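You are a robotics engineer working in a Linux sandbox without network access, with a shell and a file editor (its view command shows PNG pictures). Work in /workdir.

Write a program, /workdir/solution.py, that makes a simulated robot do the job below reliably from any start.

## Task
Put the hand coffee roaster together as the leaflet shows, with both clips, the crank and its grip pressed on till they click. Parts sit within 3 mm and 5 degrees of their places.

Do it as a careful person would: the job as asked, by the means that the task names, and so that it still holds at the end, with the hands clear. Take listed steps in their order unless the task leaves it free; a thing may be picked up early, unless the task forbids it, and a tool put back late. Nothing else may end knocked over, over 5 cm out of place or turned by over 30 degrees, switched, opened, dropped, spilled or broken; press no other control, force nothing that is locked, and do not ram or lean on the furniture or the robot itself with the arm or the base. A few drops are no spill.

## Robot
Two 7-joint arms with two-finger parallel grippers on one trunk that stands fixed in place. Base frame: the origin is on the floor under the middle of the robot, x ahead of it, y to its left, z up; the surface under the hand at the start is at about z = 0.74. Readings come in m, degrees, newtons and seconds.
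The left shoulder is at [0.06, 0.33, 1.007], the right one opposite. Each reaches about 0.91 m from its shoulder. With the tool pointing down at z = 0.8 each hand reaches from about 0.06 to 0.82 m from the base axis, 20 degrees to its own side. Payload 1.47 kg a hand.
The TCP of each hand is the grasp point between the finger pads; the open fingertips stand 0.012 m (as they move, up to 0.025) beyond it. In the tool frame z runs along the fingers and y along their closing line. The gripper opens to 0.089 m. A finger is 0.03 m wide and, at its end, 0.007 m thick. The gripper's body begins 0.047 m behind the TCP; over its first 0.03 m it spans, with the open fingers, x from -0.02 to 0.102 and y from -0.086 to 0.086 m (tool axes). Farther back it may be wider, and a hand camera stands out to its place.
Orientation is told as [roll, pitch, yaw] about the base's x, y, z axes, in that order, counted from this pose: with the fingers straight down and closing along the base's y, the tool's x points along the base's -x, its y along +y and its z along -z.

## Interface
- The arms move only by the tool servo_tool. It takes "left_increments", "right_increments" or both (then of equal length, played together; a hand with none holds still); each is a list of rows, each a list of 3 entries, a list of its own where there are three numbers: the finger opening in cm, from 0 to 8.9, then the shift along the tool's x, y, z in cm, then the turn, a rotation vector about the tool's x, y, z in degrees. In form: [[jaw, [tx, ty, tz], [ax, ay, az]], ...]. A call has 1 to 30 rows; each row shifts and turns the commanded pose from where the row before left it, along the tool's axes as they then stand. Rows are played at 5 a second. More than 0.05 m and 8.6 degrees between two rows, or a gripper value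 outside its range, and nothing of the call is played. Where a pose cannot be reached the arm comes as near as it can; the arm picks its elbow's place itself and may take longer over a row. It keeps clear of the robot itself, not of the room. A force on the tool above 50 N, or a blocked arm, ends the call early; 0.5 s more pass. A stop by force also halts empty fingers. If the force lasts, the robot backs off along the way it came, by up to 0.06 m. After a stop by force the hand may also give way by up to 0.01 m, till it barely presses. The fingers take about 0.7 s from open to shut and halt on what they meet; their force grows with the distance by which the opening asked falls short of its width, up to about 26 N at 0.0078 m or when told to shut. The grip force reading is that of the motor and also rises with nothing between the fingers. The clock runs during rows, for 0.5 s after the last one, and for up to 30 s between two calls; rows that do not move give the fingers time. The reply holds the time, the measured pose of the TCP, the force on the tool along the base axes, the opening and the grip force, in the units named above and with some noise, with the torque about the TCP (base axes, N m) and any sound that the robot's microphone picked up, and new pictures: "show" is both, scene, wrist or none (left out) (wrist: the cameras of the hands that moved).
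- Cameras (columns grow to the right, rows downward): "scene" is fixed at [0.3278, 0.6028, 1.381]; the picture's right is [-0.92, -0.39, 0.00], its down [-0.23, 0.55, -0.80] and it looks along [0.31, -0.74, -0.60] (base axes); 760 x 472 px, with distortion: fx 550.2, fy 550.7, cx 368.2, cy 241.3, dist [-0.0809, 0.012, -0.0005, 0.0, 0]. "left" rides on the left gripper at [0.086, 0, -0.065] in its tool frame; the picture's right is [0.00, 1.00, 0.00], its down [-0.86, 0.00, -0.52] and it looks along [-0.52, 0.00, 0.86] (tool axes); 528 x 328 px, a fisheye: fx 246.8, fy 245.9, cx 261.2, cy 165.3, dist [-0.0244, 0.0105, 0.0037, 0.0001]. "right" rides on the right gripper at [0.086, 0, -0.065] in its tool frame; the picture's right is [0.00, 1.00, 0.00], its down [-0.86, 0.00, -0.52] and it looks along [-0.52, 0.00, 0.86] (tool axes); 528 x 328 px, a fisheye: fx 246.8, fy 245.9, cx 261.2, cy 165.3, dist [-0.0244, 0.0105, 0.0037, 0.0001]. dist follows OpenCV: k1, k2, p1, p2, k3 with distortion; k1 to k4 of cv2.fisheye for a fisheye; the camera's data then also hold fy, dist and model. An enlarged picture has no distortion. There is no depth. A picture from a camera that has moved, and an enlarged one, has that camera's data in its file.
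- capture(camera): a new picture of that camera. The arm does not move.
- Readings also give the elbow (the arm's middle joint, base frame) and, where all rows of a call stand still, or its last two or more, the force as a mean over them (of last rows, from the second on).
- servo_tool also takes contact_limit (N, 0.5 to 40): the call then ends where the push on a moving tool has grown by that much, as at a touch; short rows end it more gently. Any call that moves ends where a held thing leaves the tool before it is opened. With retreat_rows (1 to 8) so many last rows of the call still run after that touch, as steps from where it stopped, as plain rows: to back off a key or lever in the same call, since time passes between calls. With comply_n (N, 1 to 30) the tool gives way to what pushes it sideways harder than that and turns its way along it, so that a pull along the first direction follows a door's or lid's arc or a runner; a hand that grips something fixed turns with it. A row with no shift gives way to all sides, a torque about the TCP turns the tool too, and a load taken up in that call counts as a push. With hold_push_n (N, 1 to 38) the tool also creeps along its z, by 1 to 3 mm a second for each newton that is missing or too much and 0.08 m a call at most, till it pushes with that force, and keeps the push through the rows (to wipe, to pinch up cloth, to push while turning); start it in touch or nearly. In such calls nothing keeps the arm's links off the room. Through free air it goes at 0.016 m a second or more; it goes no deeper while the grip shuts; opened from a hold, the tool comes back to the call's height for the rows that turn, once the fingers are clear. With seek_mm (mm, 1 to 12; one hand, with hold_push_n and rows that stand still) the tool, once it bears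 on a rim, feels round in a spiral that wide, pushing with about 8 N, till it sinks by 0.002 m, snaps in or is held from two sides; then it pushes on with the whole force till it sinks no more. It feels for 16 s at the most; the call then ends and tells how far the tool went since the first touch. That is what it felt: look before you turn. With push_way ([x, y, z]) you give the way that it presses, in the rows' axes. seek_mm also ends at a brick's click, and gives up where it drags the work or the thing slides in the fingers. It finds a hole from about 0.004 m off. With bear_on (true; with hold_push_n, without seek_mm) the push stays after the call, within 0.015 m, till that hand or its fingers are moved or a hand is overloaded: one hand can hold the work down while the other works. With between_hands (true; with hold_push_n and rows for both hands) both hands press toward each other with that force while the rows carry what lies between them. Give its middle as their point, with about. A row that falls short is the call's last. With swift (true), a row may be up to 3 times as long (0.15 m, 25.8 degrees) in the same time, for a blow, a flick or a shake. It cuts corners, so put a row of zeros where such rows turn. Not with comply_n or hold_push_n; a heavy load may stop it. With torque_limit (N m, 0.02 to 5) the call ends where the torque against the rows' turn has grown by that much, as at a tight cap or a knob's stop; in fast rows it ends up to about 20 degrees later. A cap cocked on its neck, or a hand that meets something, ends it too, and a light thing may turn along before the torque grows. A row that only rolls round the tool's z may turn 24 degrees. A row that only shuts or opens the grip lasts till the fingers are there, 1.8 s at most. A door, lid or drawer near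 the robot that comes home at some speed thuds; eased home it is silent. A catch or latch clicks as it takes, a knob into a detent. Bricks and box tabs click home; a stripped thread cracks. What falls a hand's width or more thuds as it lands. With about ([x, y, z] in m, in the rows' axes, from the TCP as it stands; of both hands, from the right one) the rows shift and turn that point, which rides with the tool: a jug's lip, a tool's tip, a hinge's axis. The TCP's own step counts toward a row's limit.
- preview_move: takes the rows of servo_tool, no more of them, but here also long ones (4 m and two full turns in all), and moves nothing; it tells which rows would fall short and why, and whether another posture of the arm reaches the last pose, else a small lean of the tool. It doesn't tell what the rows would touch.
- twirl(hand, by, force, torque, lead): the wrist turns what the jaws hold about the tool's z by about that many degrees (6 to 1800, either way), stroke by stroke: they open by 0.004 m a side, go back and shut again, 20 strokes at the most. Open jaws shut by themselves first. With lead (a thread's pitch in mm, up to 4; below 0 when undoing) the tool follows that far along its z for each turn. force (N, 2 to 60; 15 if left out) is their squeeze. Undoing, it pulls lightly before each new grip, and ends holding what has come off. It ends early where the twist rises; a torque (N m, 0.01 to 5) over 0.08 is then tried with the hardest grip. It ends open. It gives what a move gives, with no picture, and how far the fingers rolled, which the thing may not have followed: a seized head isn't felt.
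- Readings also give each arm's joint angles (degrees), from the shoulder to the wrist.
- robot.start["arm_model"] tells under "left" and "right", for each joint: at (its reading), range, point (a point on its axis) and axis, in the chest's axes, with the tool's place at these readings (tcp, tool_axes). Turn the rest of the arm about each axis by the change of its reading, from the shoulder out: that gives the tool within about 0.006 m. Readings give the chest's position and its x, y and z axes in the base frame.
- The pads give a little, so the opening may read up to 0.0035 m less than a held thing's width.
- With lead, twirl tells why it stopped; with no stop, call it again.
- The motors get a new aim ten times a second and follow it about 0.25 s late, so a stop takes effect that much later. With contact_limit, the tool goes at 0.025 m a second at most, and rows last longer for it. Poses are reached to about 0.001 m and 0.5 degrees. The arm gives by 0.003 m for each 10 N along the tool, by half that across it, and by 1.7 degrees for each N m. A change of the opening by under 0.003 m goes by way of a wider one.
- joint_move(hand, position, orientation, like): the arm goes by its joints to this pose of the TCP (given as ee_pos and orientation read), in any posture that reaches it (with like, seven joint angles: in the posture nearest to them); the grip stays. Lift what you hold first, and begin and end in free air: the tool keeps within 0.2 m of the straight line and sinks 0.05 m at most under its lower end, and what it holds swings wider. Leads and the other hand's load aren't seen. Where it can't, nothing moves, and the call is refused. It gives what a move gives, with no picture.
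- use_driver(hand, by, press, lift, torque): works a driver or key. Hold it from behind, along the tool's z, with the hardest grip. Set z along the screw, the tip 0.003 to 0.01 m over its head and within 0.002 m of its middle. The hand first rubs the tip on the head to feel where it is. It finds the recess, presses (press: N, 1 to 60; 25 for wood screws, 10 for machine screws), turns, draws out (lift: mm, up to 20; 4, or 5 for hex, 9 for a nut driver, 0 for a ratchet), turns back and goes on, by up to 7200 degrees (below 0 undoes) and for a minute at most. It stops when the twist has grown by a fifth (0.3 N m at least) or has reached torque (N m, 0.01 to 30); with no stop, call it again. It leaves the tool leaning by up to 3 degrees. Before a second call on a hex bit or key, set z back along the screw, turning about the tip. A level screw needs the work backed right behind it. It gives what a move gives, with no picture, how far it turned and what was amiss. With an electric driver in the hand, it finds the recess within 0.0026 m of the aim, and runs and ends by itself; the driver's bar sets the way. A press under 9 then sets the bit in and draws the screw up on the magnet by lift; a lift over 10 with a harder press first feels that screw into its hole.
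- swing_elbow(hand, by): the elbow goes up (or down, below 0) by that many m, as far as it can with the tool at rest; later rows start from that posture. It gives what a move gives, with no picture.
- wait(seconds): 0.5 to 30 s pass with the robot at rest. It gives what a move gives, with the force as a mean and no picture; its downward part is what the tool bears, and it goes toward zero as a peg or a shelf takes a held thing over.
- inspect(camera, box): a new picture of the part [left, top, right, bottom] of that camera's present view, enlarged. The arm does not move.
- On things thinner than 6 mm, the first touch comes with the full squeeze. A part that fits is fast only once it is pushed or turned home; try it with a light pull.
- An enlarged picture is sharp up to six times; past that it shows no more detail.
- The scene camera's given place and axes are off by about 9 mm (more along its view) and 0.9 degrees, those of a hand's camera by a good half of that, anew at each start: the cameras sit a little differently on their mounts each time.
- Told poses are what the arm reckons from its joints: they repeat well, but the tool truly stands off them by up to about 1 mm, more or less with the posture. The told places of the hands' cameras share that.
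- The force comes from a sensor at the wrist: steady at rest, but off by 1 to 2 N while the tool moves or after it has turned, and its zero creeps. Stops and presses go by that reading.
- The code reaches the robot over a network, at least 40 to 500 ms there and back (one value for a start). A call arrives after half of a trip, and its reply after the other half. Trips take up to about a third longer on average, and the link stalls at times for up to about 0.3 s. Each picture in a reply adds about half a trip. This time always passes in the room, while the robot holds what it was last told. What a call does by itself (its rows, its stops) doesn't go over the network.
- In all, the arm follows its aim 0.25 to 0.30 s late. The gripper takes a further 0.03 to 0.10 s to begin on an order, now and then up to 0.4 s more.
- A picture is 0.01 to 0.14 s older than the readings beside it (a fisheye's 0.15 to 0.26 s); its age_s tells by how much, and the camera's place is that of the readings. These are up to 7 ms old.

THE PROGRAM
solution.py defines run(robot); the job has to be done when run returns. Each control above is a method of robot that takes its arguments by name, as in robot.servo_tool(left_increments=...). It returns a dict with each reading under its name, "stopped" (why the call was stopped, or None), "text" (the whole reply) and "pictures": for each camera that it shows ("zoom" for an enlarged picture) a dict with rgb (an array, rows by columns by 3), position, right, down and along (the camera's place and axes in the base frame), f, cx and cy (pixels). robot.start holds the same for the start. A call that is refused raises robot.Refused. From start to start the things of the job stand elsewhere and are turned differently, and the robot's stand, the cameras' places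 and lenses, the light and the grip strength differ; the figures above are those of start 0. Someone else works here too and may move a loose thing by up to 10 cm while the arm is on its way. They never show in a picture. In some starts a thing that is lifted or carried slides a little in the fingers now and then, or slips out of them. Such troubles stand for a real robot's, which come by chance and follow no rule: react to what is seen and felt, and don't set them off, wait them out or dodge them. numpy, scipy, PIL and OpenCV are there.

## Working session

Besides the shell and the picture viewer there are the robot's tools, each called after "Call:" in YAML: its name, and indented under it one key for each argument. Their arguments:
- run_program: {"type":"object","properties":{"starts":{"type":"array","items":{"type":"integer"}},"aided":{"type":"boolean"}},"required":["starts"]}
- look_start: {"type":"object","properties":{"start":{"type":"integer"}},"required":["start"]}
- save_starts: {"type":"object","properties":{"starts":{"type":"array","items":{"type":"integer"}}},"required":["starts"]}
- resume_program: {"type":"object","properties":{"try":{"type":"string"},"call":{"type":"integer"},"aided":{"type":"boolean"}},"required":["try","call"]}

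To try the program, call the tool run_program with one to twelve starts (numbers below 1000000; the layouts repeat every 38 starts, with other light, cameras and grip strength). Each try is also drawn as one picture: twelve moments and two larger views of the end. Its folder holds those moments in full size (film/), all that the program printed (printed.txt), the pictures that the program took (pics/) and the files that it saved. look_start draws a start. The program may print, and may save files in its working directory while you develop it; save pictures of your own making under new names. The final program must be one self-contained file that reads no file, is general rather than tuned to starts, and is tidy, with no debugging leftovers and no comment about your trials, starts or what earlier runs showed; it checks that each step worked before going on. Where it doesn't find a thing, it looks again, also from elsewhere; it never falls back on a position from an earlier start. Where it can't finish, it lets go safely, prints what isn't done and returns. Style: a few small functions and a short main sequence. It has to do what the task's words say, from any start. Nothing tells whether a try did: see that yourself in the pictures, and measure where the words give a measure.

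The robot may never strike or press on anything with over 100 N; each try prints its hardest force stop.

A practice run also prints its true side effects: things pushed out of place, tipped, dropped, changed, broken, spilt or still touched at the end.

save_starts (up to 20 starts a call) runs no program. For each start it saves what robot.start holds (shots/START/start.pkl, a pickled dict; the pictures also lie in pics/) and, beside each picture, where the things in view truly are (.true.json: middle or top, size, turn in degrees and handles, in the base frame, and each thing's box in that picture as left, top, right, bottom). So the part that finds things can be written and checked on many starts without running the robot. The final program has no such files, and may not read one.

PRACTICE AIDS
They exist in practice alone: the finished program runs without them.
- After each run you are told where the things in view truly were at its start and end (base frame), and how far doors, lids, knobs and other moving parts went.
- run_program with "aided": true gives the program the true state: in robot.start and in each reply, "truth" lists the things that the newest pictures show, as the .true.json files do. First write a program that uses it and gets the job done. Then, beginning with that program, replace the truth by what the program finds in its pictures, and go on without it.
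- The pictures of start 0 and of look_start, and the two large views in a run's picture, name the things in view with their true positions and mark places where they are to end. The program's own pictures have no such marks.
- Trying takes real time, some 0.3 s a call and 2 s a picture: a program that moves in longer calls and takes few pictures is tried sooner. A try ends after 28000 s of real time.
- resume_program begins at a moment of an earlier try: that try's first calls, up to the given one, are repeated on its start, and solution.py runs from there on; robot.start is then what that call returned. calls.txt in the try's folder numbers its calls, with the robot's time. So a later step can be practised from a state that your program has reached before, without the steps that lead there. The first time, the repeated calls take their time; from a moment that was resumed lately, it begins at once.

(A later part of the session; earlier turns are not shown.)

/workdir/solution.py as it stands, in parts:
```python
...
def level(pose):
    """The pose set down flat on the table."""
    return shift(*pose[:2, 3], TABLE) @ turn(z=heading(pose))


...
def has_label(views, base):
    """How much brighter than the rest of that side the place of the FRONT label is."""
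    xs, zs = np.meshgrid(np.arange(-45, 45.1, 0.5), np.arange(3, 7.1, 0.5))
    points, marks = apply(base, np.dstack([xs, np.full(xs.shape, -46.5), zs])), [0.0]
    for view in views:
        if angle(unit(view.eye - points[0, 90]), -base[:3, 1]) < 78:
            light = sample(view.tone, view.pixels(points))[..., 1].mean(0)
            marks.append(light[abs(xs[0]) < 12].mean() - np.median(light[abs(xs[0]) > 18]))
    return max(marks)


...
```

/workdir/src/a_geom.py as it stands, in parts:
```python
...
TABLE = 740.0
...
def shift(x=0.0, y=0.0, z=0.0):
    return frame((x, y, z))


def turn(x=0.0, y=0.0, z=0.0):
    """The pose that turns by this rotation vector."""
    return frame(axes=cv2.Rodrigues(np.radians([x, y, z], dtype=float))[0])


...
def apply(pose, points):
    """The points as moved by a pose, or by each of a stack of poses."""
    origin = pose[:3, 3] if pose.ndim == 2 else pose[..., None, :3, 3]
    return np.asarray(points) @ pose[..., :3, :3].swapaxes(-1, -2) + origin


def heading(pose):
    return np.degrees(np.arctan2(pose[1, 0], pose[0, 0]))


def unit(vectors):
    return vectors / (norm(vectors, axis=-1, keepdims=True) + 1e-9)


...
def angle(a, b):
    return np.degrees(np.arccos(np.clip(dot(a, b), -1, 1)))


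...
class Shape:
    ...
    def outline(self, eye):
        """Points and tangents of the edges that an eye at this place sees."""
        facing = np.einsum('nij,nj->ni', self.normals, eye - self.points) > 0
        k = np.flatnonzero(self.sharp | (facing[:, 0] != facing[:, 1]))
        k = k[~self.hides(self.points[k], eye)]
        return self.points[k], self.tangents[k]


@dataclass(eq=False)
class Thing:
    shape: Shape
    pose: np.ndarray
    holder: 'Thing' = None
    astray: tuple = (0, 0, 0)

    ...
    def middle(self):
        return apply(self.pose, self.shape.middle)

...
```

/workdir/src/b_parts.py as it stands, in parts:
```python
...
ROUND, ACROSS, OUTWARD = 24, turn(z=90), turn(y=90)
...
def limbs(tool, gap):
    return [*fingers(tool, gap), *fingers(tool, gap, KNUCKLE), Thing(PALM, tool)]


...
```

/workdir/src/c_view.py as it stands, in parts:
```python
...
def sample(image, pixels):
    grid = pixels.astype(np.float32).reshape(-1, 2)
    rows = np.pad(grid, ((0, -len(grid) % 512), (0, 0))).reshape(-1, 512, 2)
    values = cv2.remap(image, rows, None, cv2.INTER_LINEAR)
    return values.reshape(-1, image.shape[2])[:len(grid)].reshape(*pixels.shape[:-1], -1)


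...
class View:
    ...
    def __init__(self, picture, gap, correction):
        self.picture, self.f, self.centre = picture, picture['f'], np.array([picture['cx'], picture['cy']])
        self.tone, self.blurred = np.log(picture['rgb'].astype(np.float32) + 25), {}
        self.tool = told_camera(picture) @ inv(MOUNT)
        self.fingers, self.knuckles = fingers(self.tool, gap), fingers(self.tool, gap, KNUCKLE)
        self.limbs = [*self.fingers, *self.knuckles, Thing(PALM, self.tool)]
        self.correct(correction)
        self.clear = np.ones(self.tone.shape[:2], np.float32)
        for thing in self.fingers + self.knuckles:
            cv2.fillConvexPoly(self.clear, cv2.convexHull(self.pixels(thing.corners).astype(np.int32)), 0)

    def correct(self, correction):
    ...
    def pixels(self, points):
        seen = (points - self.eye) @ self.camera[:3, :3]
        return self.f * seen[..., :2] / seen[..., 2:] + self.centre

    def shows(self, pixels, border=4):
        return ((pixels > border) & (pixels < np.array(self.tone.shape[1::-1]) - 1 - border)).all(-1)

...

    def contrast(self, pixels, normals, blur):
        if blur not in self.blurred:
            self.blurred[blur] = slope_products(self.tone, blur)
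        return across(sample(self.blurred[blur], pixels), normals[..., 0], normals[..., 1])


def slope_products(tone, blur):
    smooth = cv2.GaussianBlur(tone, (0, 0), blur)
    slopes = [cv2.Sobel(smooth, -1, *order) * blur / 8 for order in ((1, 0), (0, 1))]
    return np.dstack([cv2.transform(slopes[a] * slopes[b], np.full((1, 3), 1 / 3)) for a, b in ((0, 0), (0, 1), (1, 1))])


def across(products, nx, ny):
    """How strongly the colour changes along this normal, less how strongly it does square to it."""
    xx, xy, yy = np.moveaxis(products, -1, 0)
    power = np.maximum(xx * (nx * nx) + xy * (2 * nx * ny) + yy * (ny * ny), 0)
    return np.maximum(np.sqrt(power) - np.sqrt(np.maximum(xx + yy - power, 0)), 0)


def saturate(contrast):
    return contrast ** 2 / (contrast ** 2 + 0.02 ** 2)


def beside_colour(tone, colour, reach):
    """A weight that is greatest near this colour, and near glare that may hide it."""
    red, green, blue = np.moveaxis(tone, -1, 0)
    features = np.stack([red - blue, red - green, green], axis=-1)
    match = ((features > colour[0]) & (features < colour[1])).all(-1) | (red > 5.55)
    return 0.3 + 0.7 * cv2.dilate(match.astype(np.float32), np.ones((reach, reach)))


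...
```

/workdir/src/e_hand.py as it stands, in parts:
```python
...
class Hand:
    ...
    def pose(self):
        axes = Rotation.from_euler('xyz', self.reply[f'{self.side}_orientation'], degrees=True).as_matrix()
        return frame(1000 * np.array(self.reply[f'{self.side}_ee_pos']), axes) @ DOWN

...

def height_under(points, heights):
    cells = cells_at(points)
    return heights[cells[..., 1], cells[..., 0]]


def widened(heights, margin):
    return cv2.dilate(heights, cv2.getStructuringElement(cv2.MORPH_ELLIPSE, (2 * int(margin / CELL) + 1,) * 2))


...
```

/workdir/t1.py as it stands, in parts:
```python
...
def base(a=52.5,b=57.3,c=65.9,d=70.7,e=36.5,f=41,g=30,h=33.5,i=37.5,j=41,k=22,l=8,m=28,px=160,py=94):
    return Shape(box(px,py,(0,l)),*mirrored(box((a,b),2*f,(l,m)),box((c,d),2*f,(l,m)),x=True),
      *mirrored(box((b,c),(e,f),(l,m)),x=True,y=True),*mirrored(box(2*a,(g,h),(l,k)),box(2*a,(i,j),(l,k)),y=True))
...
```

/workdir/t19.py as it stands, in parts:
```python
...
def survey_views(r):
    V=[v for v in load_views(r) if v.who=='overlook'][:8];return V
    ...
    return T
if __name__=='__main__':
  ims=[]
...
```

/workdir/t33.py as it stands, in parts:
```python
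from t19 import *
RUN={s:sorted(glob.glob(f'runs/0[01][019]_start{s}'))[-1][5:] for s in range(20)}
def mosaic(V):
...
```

View /workdir/v/a.png

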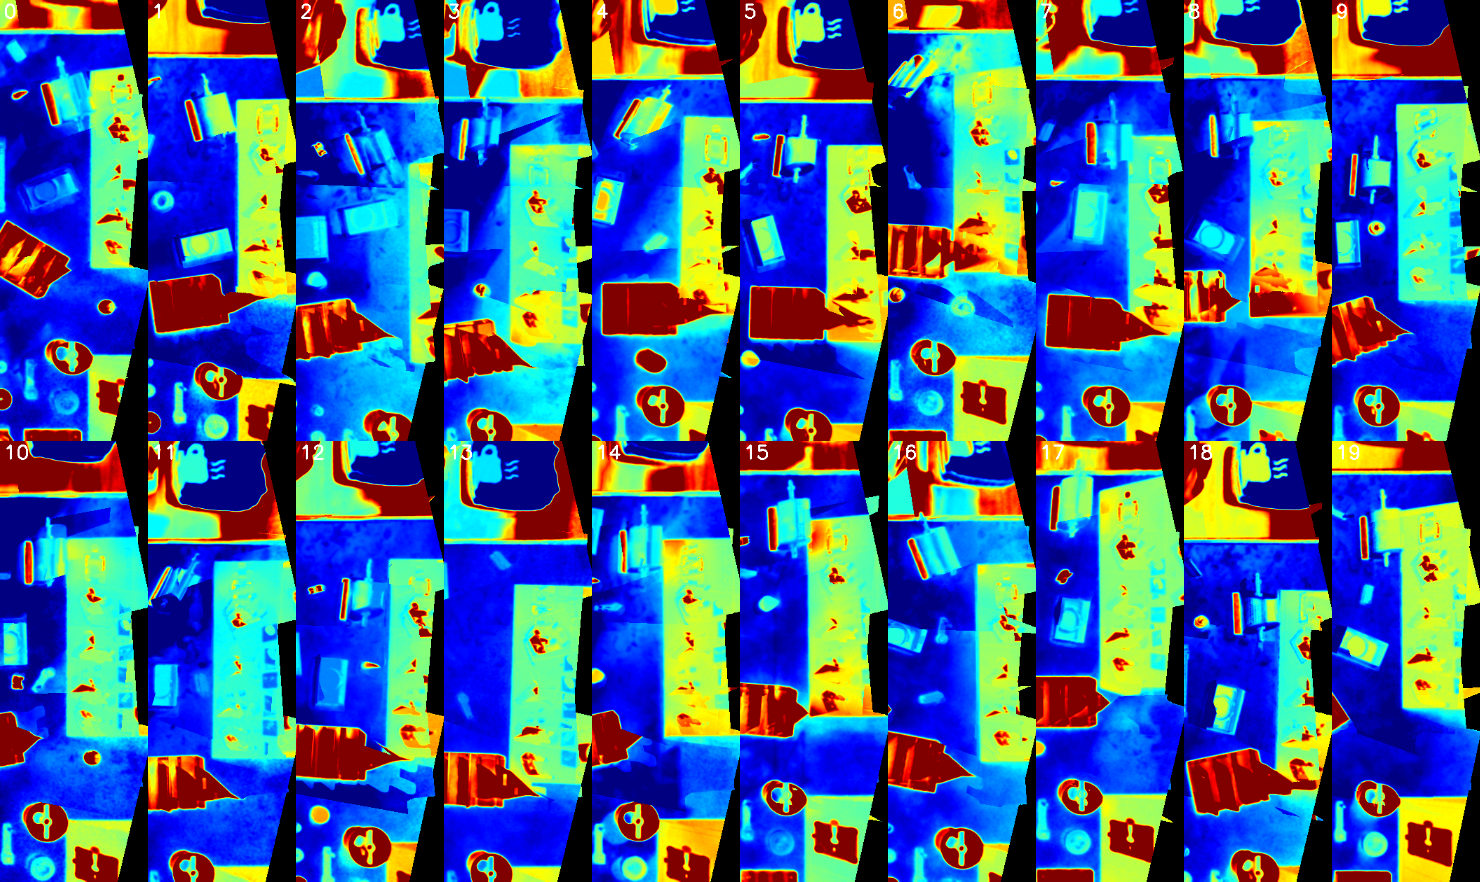

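```bash
cd /workdir && cp -r src old/src_011
cat > src/d_find.py <<'E'


# ---------------------------------------------------------------- finding parts

CORNER, CELL, CELLS, WAYS = np.array([230.0, -470.0]), 1.5, (492, 630), 8
XS, YS = np.meshgrid(*[start + CELL * np.arange(count) for start, count in zip(CORNER, CELLS)])


def cells_at(points):
    return np.clip(((points[..., :2] - CORNER) / CELL + 0.5).astype(int), 0, np.subtract(CELLS, 1))


def value_under(points, chart):
    cells = cells_at(points)
    return chart[cells[..., 1], cells[..., 0]]


def distances(things):
    """A chart of how far it is to the nearest of these things."""
    free = np.ones(CELLS[::-1], np.uint8)
    for thing in things:
        cv2.fillConvexPoly(free, cv2.convexHull(cells_at(thing.corners).astype(np.int32)), 0)
    return CELL * np.minimum(cv2.distanceTransform(free, cv2.DIST_L2, 3), 1e3)


def charted(view, image, border=cv2.BORDER_CONSTANT):
    """An image of this view as it falls on the table."""
    table = view.camera[:3, :3].T @ np.c_[np.eye(3)[:, :2] * CELL, np.r_[CORNER, TABLE] - view.eye]
    lens = np.array([[view.f, 0, view.centre[0]], [0, view.f, view.centre[1]], [0, 0, 1]])
    return cv2.warpPerspective(image, lens @ table, CELLS, flags=cv2.INTER_LINEAR | cv2.WARP_INVERSE_MAP, borderMode=border)


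def edge_charts(view, colour, others, blur):
    """For each of several directions: the edges beside this colour (real part) and what is in sight (imaginary part)."""
    tone, shown = charted(view, view.tone, cv2.BORDER_REPLICATE), charted(view, 1 - view.mask([*others, *view.limbs[:4]]))
    shown[[0, -1]] = shown[:, [0, -1]] = 0
    products, gate = slope_products(tone, 0.7), beside_colour(tone, colour, 3) * shown
    charts = [cv2.GaussianBlur(saturate(across(products, np.cos(a), np.sin(a)) / 1.5) * gate, (0, 0), blur / CELL)
              for a in np.pi * np.arange(WAYS, dtype=np.float32) / WAYS]
    return np.array([(chart - 0.7 * cv2.blur(chart, (int(6 * blur),) * 2) + 1j) * shown for chart in charts])


def votes(shape, attitudes, xs, ys, eye, charts):
    """For each attitude and each place on this grid: the sums of the charts along the four quarters of the outline."""
    middles = apply(attitudes, shape.middle[None])
    ways = np.einsum('aji,aj->ai', attitudes[:, :3, :3], unit(eye - middles[:, 0] - (xs.mean(), ys.mean(), 0)))
    points, tangents = np.stack([shape.sketch(*way) for way in np.round(5 * ways).tolist()], axis=1)
    points, tangents = apply(attitudes, points), tangents @ attitudes[:, :3, :3].swapaxes(1, 2)
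    order = np.arctan2(*(points - middles).T[:2]).T.argsort(1)[..., None]
    points, tangents = [np.take_along_axis(values, order, 1) for values in (points, tangents)]
    normals = np.cross(tangents, points + (xs.mean(), ys.mean(), 0) - eye)
    way = np.round(np.arctan2(normals[..., 1], normals[..., 0]) / np.pi * WAYS).astype(int) % WAYS
    gain = (eye[2] - TABLE) / (eye[2] - points[..., 2:])
    i, j = [np.clip(((points[..., k, None] + grid - eye[k]) * gain + eye[k] - CORNER[k]) / CELL + 0.5, 0, CELLS[k] - 1).astype(int)
            for k, grid in enumerate((xs, ys))]
    rows = (way[..., None] * CELLS[1] + j) * CELLS[0]
    return charts.take(i[..., None] + rows[..., None, :]).reshape(len(attitudes), 4, -1, len(xs), len(ys)).mean(2)


def sightings(views, shape, colour, attitudes, others, allowed):
    """Poses, the likeliest first, at which the views show this shape in one of these attitudes."""
    step, found = max(2, shape.radius / 18), []
    charts = [edge_charts(view, colour, others, step / 2) for view in views]
    for x, y in product(np.arange(XS.min(), XS.max(), 18 * step), np.arange(YS.min(), YS.max(), 18 * step)):
        xs, ys = x + step * np.arange(18), y + step * np.arange(18)
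        places = np.dstack(np.meshgrid(xs, ys, indexing='ij'))
        seeing = [(view.eye, chart) for view, chart in zip(views, charts) if value_under(places, chart[0]).imag.any()]
        if seeing and value_under(places, allowed).any():
            sums = sum(votes(shape, attitudes, xs, ys, *seen) for seen in seeing)
            scores = (np.maximum(sums.real, 0) / (sums.imag + 0.3)).prod(1) * value_under(places, allowed)
            k, i, j = np.unravel_index(scores.argmax(), scores.shape)
            found.append((scores.max() ** 0.25, shift(xs[i], ys[j]) @ attitudes[k]))
    return sorted(found, key=lambda entry: -entry[0])


def turned(shape, attitude, turns):
    """The attitude at all headings, about the shape's middle and lying on the table."""
    corners = apply(attitude, shape.corners)
    centred = shift(*-apply(attitude, shape.middle)[:2], TABLE - corners[:, 2].min()) @ attitude
    step = np.degrees(1.3 * max(2, shape.radius / 18) / shape.radius)
    return np.array([turn(z=yaw) @ centred for yaw in np.arange(0, 360 / turns if turns < ROUND else 1, step)])


def level(pose):
    """The pose set down flat on the table."""
    return shift(*pose[:2, 3], TABLE) @ turn(z=heading(pose))


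def warmths(views):
    """A chart of the least warmth of colour that any view shows."""
    least = np.full(CELLS[::-1], np.nan, np.float32)
    for view in views:
        warmth, shown = charted(view, view.tone[..., 0] - view.tone[..., 2]), charted(view, 1 - view.mask(view.limbs[:4])) > 0.99
        least = np.fmin(least, np.where(shown, cv2.blur(warmth, (3, 3)), np.nan))
    return least


def leaflet_slopes(warmth):
    """A chart of the heights of the two leaflets, which lean side by side at the back and are warmer than the table."""
    level = np.nanpercentile(warmth, 30)
    slopes = np.nan_to_num(np.gradient(cv2.GaussianBlur(np.clip(warmth, level, level + 0.3), (0, 0), 1.5)))
    rim = [(0, y, 0, 0, 1) for y in range(0, 420, 5)] + [(x, y, 0, 1 - y / 210, 0) for x in range(0, 60, 3) for y in (0, 420)]
    rim = np.array(rim)
    poses = np.array([shift(x, y) @ turn(z=yaw) for x, y, yaw in product(range(740, 921, 3), range(-450, -80, 4), range(-6, 7))])
    points = apply(poses, rim[:, :3])
    best = poses[np.argmax(value_under(points, slopes[0]) @ rim[:, 3] + value_under(points, slopes[1]) @ rim[:, 4])]
    x, y, _ = np.moveaxis(apply(inv(best), np.dstack([XS, YS, 0 * XS])), -1, 0)
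    x = np.where(y > 585, XS - best[0, 3] + 10, np.where(abs(y - 210) < 215, x + 2, x - 120))
    return np.maximum(1.8 * x, 0)


def has_label(views, base):
    """How much brighter than the rest of that side the place of the FRONT label is."""
    xs, zs = np.meshgrid(np.arange(-45, 45.1, 0.5), np.arange(3, 7.1, 0.5))
    points, marks = apply(base, np.dstack([xs, np.full(xs.shape, -46.5), zs])), [0.0]
    for view in views:
        if angle(unit(view.eye - points[0, 90]), -base[:3, 1]) < 78:
            light = sample(view.tone, view.pixels(points))[..., 1].mean(0)
            marks.append(light[abs(xs[0]) < 12].mean() - np.median(light[abs(xs[0]) > 18]))
    return max(marks)
E
python3 - <<'E'
import re
p='/workdir/src/a_geom.py';s=open(p).read()
s=s.replace("""        return self.points[k], self.tangents[k]

""","""        return self.points[k], self.tangents[k]

    @lru_cache(4096)
    def sketch(self, *way):
        \"\"\"A few points and tangents of the outline as it is seen from this way.\"\"\"
        outline = np.array(self.outline(self.middle + 400 * unit(np.array(way))))
        return outline[:, np.linspace(0, outline.shape[1] - 1, 64).astype(int)]

""",1)
open(p,'w').write(s)
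p='/workdir/src/c_view.py';s=open(p).read()
s=s.replace("""        self.clear = np.ones(self.tone.shape[:2], np.float32)
        for thing in self.fingers + self.knuckles:
            cv2.fillConvexPoly(self.clear, cv2.convexHull(self.pixels(thing.corners).astype(np.int32)), 0)
""","")
s=s.replace("""    def contrast(self, pixels""","""    def mask(self, things):
        \"\"\"An image that is one where these things are.\"\"\"
        mask = np.zeros(self.tone.shape[:2], np.float32)
        for corners in (apply(thing.pose, solid.corners) for thing in things for solid in thing.shape.solids):
            if ((corners - self.eye) @ self.camera[:3, 2]).min() > 5:
                cv2.fillConvexPoly(mask, cv2.convexHull(self.pixels(corners).round().astype(np.int32)), 1)
        return mask

    def contrast(self, pixels""")
open(p,'w').write(s)
p='/workdir/src/e_hand.py';s=open(p).read()
s=re.sub(r'def cells_at.*?def widened','def widened',s,flags=re.S).replace('height_under','value_under')
open(p,'w').write(s)
p='/workdir/src/f_plan.py';s=open(p).read()
s=s.replace('height_under','value_under')
open(p,'w').write(s)
E
cat > t35.py <<'E'
from t19 import *
RUN={s:sorted(glob.glob(f'runs/0[01][019]_start{s}'))[-1][5:] for s in range(20)}
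def mosaic(V):
    acc=np.zeros((*CELLS[::-1],3));w=np.zeros(CELLS[::-1])
    for v in V:
        tone,shown=charted(v,v.tone),charted(v,1-v.mask(v.limbs[:4]));d=np.hypot(XS-v.eye[0],YS-v.eye[1]);k=(shown>.99)*np.exp(-d/15)
        acc+=(np.exp(tone)-25)*k[...,None];w+=k
    return (acc/np.maximum(w,1e-30)[...,None]).clip(0,255).astype(np.uint8)[...,::-1].copy()
if __name__=='__main__':
    ims=[]
    for s in range(20):
        V=survey_views(RUN[s]);t=time.time();h=leaflet_slopes(warmths(V));im=mosaic(V)
        im[cv2.morphologyEx((h>0).astype(np.uint8),cv2.MORPH_GRADIENT,np.ones((2,2)))>0]=(0,0,255)
        im=im[:,280:].copy();cv2.putText(im,str(s),(5,25),0,.9,(255,255,255),2);ims.append(cv2.resize(im,None,fx=.7,fy=.7,interpolation=cv2.INTER_AREA))
    print(time.time()-t)
    grid(ims,10)
E
export OMP_NUM_THREADS=1 OPENBLAS_NUM_THREADS=1; python3 t35.py
```

```text
3.3363959789276123
```

View /workdir/v/a.png

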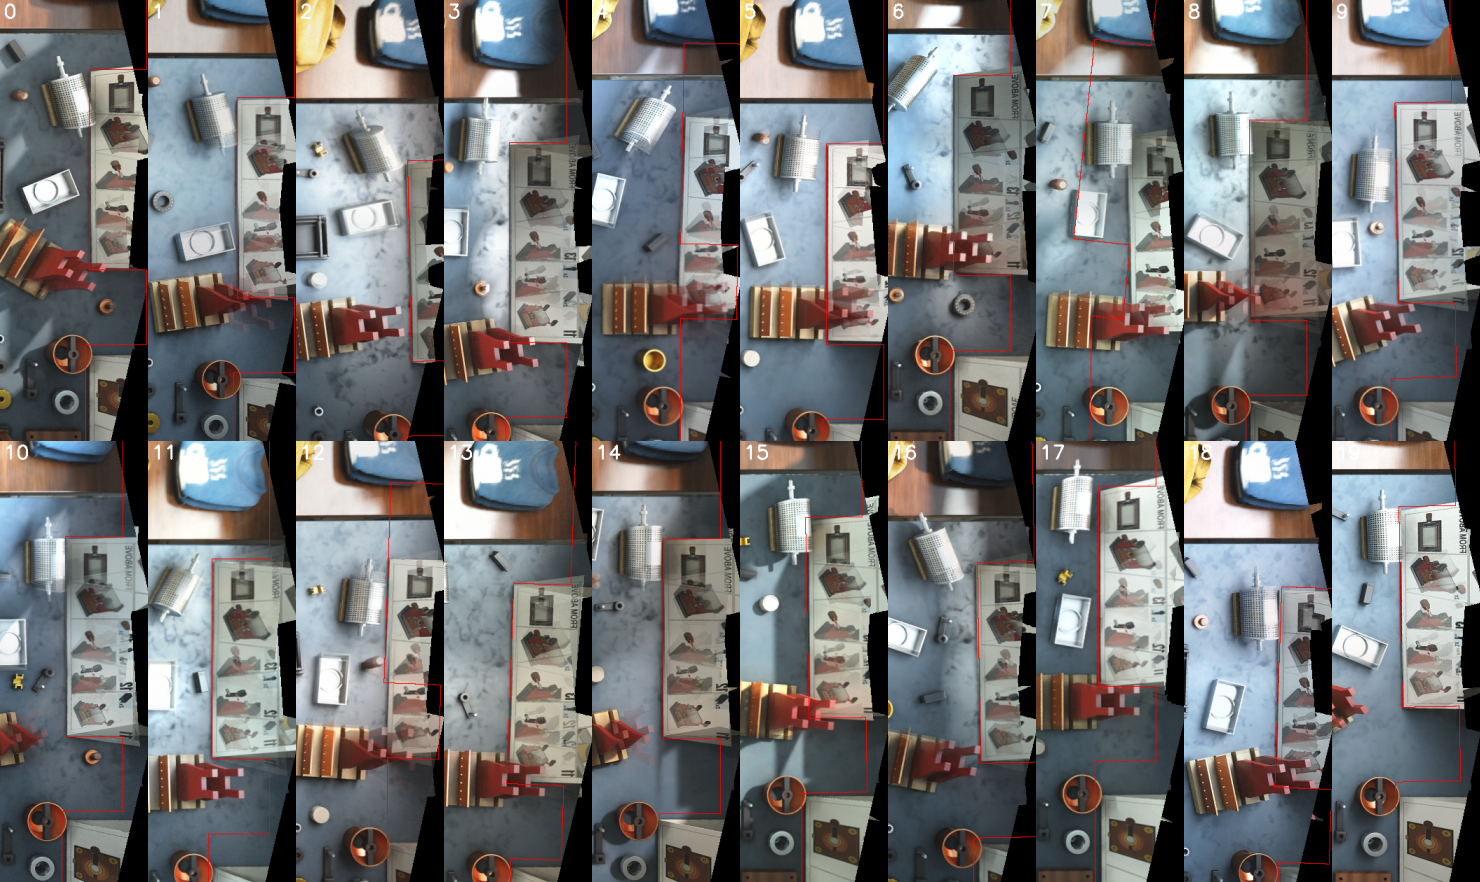

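```bash
cd /workdir && wc -l src/*.py && cat build.sh
```

```text
  241 src/a_geom.py
  115 src/b_parts.py
  162 src/c_view.py
  120 src/d_find.py
  196 src/e_hand.py
   80 src/f_plan.py
  400 src/g_steps.py
   14 src/h_main.py
  252 src/z_dev.py
 1580 total
#!/bin/bash
# build.sh [final | state.pkl [until]]
cd /workdir
if [ "$1" = final ]; then cat src/[a-h]_*.py > solution.py; else
cat src/[a-h]_*.py src/z_dev.py > solution.py
echo "_RESUME, _UNTIL = '$1', ${2:-None}" >> solution.py; fi
python3 -m py_compile solution.py && python3 -m pyflakes solution.py 2>/dev/null | head
```

```bash
cd /workdir && cat src/a_geom.py src/b_parts.py
```

```text
"""Assembles the hand coffee roaster of the leaflet, guided by the two hand cameras.

Lengths are in millimetres and angles in degrees; poses are 4 x 4 matrices in the base frame.
"""
from dataclasses import dataclass
from functools import lru_cache
from itertools import product

import cv2
import numpy as np
from numpy.linalg import inv, norm
from scipy.ndimage import maximum_filter1d
from scipy.optimize import least_squares
from scipy.spatial import ConvexHull
from scipy.spatial.distance import cdist
from scipy.spatial.transform import Rotation

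TABLE = 740.0


class Trouble(Exception):
    """A step that did not work out."""


# ---------------------------------------------------------------- poses

def frame(origin=(0, 0, 0), axes=np.eye(3)):
    pose = np.eye(4)
    pose[:3, :3], pose[:3, 3] = axes, origin
    return pose


def shift(x=0.0, y=0.0, z=0.0):
    return frame((x, y, z))


def turn(x=0.0, y=0.0, z=0.0):
    """The pose that turns by this rotation vector."""
    return frame(axes=cv2.Rodrigues(np.radians([x, y, z], dtype=float))[0])


def nudge(six):
    return shift(*six[:3]) @ turn(*six[3:])


def offset(pose):
    """The six numbers that nudge() would need for this pose."""
    return np.r_[pose[:3, 3], Rotation.from_matrix(pose[:3, :3]).as_rotvec(degrees=True)]


def apply(pose, points):
    """The points as moved by a pose, or by each of a stack of poses."""
    origin = pose[:3, 3] if pose.ndim == 2 else pose[..., None, :3, 3]
    return np.asarray(points) @ pose[..., :3, :3].swapaxes(-1, -2) + origin


def heading(pose):
    return np.degrees(np.arctan2(pose[1, 0], pose[0, 0]))


def unit(vectors):
    return vectors / (norm(vectors, axis=-1, keepdims=True) + 1e-9)


def dot(a, b):
    return (a * b).sum(-1)


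def angle(a, b):
    return np.degrees(np.arccos(np.clip(dot(a, b), -1, 1)))


def steps_between(a, b, pace):
    """Poses that lead straight from a to b, at most this far and 8 degrees apart."""
    six = offset(inv(a) @ b)
    count = int(max(norm(six[:3]) / pace, norm(six[3:]) / 8.3)) + 1
    return [a @ nudge(six * k / count) for k in range(1, count + 1)]


DOWN = turn(y=180)


# ---------------------------------------------------------------- solid models

def hull_planes(hull):
    return hull.equations[np.unique(hull.equations.round(4), axis=0, return_index=True)[1]]


def hull_edges(hull):
    """Rows of: start, end, and the normals of the two faces that meet there."""
    normals = hull.equations[:, :3]
    return np.array([[*hull.points[np.delete(hull.simplices[a], k)], normals[a], normals[b]]
                     for a, around in enumerate(hull.neighbors) for k, b in enumerate(around)
                     if a < b and normals[a] @ normals[b] < 0.9999])


def span_inside(planes, starts, ways, margin):
    """Where the rays enter and leave a convex body that is grown by the margin."""
    room = margin - planes[:, 3] - starts @ planes[:, :3].T
    slope = ways @ planes[:, :3].T + 1e-12
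    reach = room / slope
    return np.where(slope < 0, reach, 0).max(1), np.where(slope > 0, reach, np.inf).min(1)


class Solid:
    """The convex hull of some corners, less that of a hollow."""

    def __init__(self, corners, hollow=None):
        self.corners, self.hollow_corners = np.array(corners, float), hollow
        hulls = [ConvexHull(c) for c in (corners, hollow) if c is not None]
        self.planes, *self.hollows = [hull_planes(h) for h in hulls]
        self.edges = np.concatenate([hull_edges(h) for h in hulls])

    def moved(self, pose):
        hollow = self.hollow_corners
        return Solid(apply(pose, self.corners), None if hollow is None else apply(pose, hollow))

    def hides(self, points, ways):
        enter, leave = span_inside(self.planes, points, ways, -0.15)
        hit = enter < np.minimum(leave, 1)
        for planes in self.hollows:
            first, last = span_inside(planes, points, ways, 0.15)
            hit &= (first > enter) | (last < leave)
        return hit

    def distance(self, points):
        outer, *inner = [(points @ p[:, :3].T + p[:, 3]).max(1) for p in (self.planes, *self.hollows)]
        return np.max([outer, *[-d for d in inner]], axis=0)

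    def first_hit(self, starts, way):
        """How far each ray goes before it meets the solid."""
        enter, leave = span_inside(self.planes, starts, way, 0)
        for planes in self.hollows:
            first, last = span_inside(planes, starts, way, 0.01)
            enter = np.where((first <= enter) & (enter < last), last, enter)
        return np.where(enter < leave, enter, np.inf)


def box(xs, ys, zs):
    """A pair gives the two sides; a single number gives a width about zero."""
    return Solid(list(product(*[(-s / 2, s / 2) if np.isscalar(s) else s for s in (xs, ys, zs)])))


def circles(*profile):
    angles = np.linspace(0, 2 * np.pi, 40, endpoint=False)
    return [(d / 2 * np.cos(a), d / 2 * np.sin(a), z) for d, z in profile for a in angles]


def disc(diameter, low, high, bore=None, floor=None):
    hollow = circles((bore, floor or low), (bore, high)) if bore else None
    return Solid(circles((diameter, low), (diameter, high)), hollow)


def lathed(*profile):
    """A convex round body, from (diameter, height) pairs."""
    return Solid(circles(*profile))


def plate(outline, thickness):
    return Solid([(x, y, z) for x, z in outline for y in (-thickness / 2, thickness / 2)])


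def mirrored(*solids, x=False, y=False):
    signs = product((1, -1) if x else (1,), (1, -1) if y else (1,))
    return [s.moved(np.diag([a, b, 1.0, 1.0])) for a, b in signs for s in solids]


class Shape:
    """A union of solids, with points spread along its edges."""

    def __init__(self, *solids):
        self.solids = solids
        self.corners = np.concatenate([s.corners for s in solids])
        self.low, self.high = self.corners.min(0), self.corners.max(0)
        self.middle, self.radius = (self.low + self.high) / 2, norm(self.high - self.low) / 2
        self.spacing, edges = np.sqrt(self.radius) / 5, np.concatenate([s.edges for s in solids])
        lengths = norm(edges[:, 1] - edges[:, 0], axis=1)
        ends = np.cumsum(lengths)
        marks = np.arange(0.2, ends[-1], self.spacing)
        k = np.searchsorted(ends, marks)
        self.tangents = (edges[k, 1] - edges[k, 0]) / lengths[k, None]
        self.points = edges[k, 1] - self.tangents * (ends[k] - marks)[:, None]
        self.normals = edges[k, 2:]
        self.sharp = (edges[k, 2] * edges[k, 3]).sum(1) < 0.85

    def hides(self, points, eye):
        return np.any([s.hides(points, eye - points) for s in self.solids], axis=0)

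    def distance(self, points):
        return np.min([s.distance(points) for s in self.solids], axis=0)

    def outline(self, eye):
        """Points and tangents of the edges that an eye at this place sees."""
        facing = np.einsum('nij,nj->ni', self.normals, eye - self.points) > 0
        k = np.flatnonzero(self.sharp | (facing[:, 0] != facing[:, 1]))
        k = k[~self.hides(self.points[k], eye)]
        return self.points[k], self.tangents[k]

    @lru_cache(4096)
    def sketch(self, *way):
        """A few points and tangents of the outline as it is seen from this way."""
        outline = np.array(self.outline(self.middle + 400 * unit(np.array(way))))
        return outline[:, np.linspace(0, outline.shape[1] - 1, 64).astype(int)]


@dataclass(eq=False)
class Thing:
    shape: Shape
    pose: np.ndarray
    holder: 'Thing' = None
    astray: tuple = (0, 0, 0)

    @property
    def middle(self):
        return apply(self.pose, self.shape.middle)

    @property
    def corners(self):
        return apply(self.pose, self.shape.corners)

    def moved(self, motion):
        return Thing(self.shape, motion @ self.pose)

    def hides(self, points, eye):
        near = norm(np.cross(unit(points - eye), self.middle - eye), axis=1) < self.shape.radius
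        if near.any():
            near[near] = self.shape.hides(apply(inv(self.pose), points[near]), apply(inv(self.pose), eye))
        return near


def outlines(things, eye, others=()):
    """Points and tangents of the things' edges that the eye sees past the others."""
    found = []
    for thing in things:
        points, tangents = thing.shape.outline(apply(inv(thing.pose), eye))
        points, tangents = apply(thing.pose, points), tangents @ thing.pose[:3, :3].T
        seen = np.ones(len(points), bool)
        for other in {*things, *others} - {thing}:
            seen[seen] = ~other.hides(points[seen], eye)
        found.append(np.hstack([points, tangents])[seen])
    return np.hsplit(np.concatenate(found), 2)


# ---------------------------------------------------------------- the kit

# Colours: the lowest and the highest warmth (red over blue), redness (red over green) and brightness.
DARK = (-0.3, -0.2, 0.0), (0.12, 0.1, 9.0)
PALE = (-0.2, -0.2, 4.9), (0.25, 0.12, 9.0)
BRASS = (0.2, -0.2, 0.0), (9.0, 0.3, 9.0)
BROWN = (0.15, 0.1, 0.0), (9.0, 0.7, 9.0)
WARM = (0.12, -0.2, 0.0), (9.0, 9.0, 9.0)


class Part(Shape):
    """A kind of part.

    turns: in how many turns about its z it is the same. pinches: where the fingers can take it, as
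    (a pose whose y is the closing line, width). load: the (part, pose) pairs that it holds at first.
    """

    def __init__(self, name, colour, turns, pinches, solids, load=()):
        super().__init__(*solids)
        self.name, self.colour, self.pinches, self.load = name, colour, pinches, load
        self.round = turns > 2
        self.symmetries = np.array([turn(z=360 * k / turns) for k in range(turns)])


ROUND, ACROSS, OUTWARD = 24, turn(z=90), turn(y=90)
BASE = Part('base', DARK, 1, [(shift(z=18), 82.2)],
            [box(158.6, 93, (0.5, 10)),
             *mirrored(box((52.7, 57.3), 82.2, (10, 27.4)), box((66.5, 70.9), 82.2, (10, 27.4)), x=True),
             *mirrored(box((57.3, 66.5), (36.6, 41.1), (10, 27.4)), x=True, y=True),
             *mirrored(box(105.4, (30.1, 33.4), (10, 21.6)), box(105.4, (37.4, 41.1), (10, 21.6)), y=True)])
PAN = Part('chaff pan', PALE, 2, [(shift(z=19), 58), (shift(50, 0, 19) @ ACROSS, 2.5)],
           [Solid(box(102.2, 57.6, (0, 22)).corners, box(97.2, 52.6, (4, 22)).corners), disc(51.4, 4, 9.8, bore=47.6)])
CUP = Part('burner cup', BRASS, ROUND, [(shift(z=25), 44)], [disc(44, 0, 28, bore=38, floor=3)])
WICK = Part('wick', PALE, ROUND, [(shift(z=14), 32.8)], [lathed((30.6, 0), (32.8, 2.4), (32.8, 17))])
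RING = Part('flame ring', DARK, ROUND, [(shift(z=12), 43.8)],
            [disc(34.5, 0, 6, bore=25), disc(43.8, 6, 14, bore=25)])
LID = Part('snuffer lid', BROWN, ROUND, [(shift(z=18.5), 15.9)],
           [disc(22.6, 0, 6), disc(29.8, 6, 9), disc(11.2, 9, 12), disc(15.9, 12, 20.8)])
STAND = Part('stand', WARM, 2, [(shift(z=109), 8), (shift(z=105) @ ACROSS, 43.6)],
             [plate([(-36, 0), (36, 0), (36, 40.4), (21.8, 88), (-21.8, 88), (-36, 40.4)], 8),
              *mirrored(box((10.4, 21.8), 8, (88, 112)), x=True)])
SHIELD = Part('wind shield', BROWN, 2, [(shift(z=49), 3)], [box(104, 3, (0, 51.6))])
BEARING = Part('bearing block', BRASS, 2, [(shift(z=12.5), 15), (shift(z=12.5) @ ACROSS, 29.6)],
               [box(20, 14.8, (0, 4.5)),
                *mirrored(plate([(4.9, 4.5), (10, 4.5), (10, 15.1), (6, 15.1), (4.9, 11.1)], 14.8), x=True),
                *mirrored(box((10, 14.6), (4.8, 7.4), (0, 15.1)), x=True, y=True)])
DRUM = Part('drum', PALE, 1, [(turn(x=roll), 56) for roll in (0, -15, 15, -30, 30)],
            [s.moved(turn(y=90)) for s in (disc(56, -48, 48), disc(16, -53, 53), disc(7.8, -73, 72.5),
                                           disc(13, 72.5, 78.7), lathed((6.8, 78.7), (6.8, 90), (4.2, 92)))])
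CLIP = Part('clip', DARK, 2, [(shift(z=15) @ ACROSS, 44), (shift(z=15), 15.7)],
            [box(43.6, 15.5, (8.9, 17.8)),
             *mirrored(plate([(4.5, 8.9), (7.75, 8.9), (7.75, 1.6), (5.6, 0), (4.5, 1.6)], 43.6).moved(ACROSS), y=True)])
CRANK = Part('crank', DARK, 1, [(shift(z=11), 20), (shift(z=11) @ ACROSS, 20)],
             [disc(19.8, 0, 13.5, bore=7.6), box((9, 45.2), 13.1, (0, 6.2)),
              lathed((7, 6.2), (7, 24.5), (5, 26.3)).moved(shift(38))])
GRIP = Part('grip', BROWN, ROUND, [(shift(z=30), 22)],
            [disc(17, 0, 8.2), lathed((17, 8.2), (22, 12), (22, 32.6), (15, 36.5))])
RACK = Part('rack', WARM, 1, [],
            [box(110, (-69, 72), (0, 6)),
             *[box(110, ys, (6, 20)) for ys in ((-69, -59), (-55, -21), (-17, 14.5), (23.5, 52.5), (61.5, 72))]],
            load=[(part, shift(0, y, 6)) for part, y in ((SHIELD, -57), (SHIELD, -19), (STAND, 19), (STAND, 57))])
CRADLE = Part('cradle', WARM, 1, [], mirrored(box(88, (21, 30), (0, 12)), y=True), load=[(DRUM, shift(z=33))])
KIT = (BASE, RACK, CRADLE, PAN, CUP, WICK, RING, LID, GRIP, CRANK, BEARING, BEARING, CLIP, CLIP)


# ---------------------------------------------------------------- the gripper

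def rounded(half_width, far, corner, ys):
    arc = np.radians(np.linspace(0, 90, 6))
    return Solid([(side * (half_width - corner + corner * np.cos(a)), y, z + way * corner * np.sin(a))
                  for side in (1, -1) for way, z in ((1, far - corner), (-1, corner - 39.4))
                  for a in arc for y in ys])


FINGER = Shape(rounded(14.65, -2.05, 3, (0, 2.08)), rounded(15.2, 0, 4, (2.08, 7.23)))
KNUCKLE = Shape(Solid([(x, y, z) for x in (-12, 12) for y, z in ((7, -14), (15, -40), (42, -58), (2, -58))]))
PALM = Shape(box(46, 110, (-150, -47)))
MOUNT = frame((86, 0, -65), Rotation.from_matrix([[0, -.8563, -.5165], [1, 0, 0], [0, -.5165, .8563]]).as_matrix())


def fingertip(gap):
    """How far the fingertips stand beyond the TCP at this opening."""
    return np.sqrt(55 ** 2 - (gap / 2 - 8.9) ** 2) - 28.6


def fingers(tool, gap, shape=FINGER):
    return [Thing(shape, tool @ turn(z=side) @ shift(0, gap / 2, fingertip(gap))) for side in (0, 180)]


def limbs(tool, gap):
    return [*fingers(tool, gap), *fingers(tool, gap, KNUCKLE), Thing(PALM, tool)]


def lattice(xs, ys, zs, step):
    """Points on the faces of a box."""
    ticks = [np.linspace(low, high, int((high - low) / step) + 2) for low, high in (xs, ys, zs)]
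    points = np.array(list(product(*ticks)))
    return points[((points == points.min(0)) | (points == points.max(0))).any(1)]


@lru_cache
def gripper(width, opening):
    """Points on the hand, in its own frame, that bound it while it shuts from this opening to this width."""
    finger = np.r_[lattice((-15.2, 15.2), (0, 1), (-39, 0), 5), lattice((-15.2, 15.2), (0, 1), (-58, -46), 8)]
    outside = opening / 2 + np.interp(finger[:, 2], (-58, -39, -14, 0), (42, 16, 7.3, 7.3))
    finger[:, 1] = width / 2 + finger[:, 1] * (outside - width / 2)
    finger[:, 2] += fingertip(width)
    links = max(opening / 2 + 44, 60)
    return np.concatenate([finger, finger * (1, -1, 1),
                           lattice((-23, 23), (-links, links), (-77, -45), 12),
                           lattice((58, 107), (-28, 28), (-92, -44), 10),
                           lattice((-40, 60), (-62, 62), (-150, -77), 20),
                           lattice((-50, 50), (-50, 50), (-290, -150), 26)]).astype(np.float32)
```

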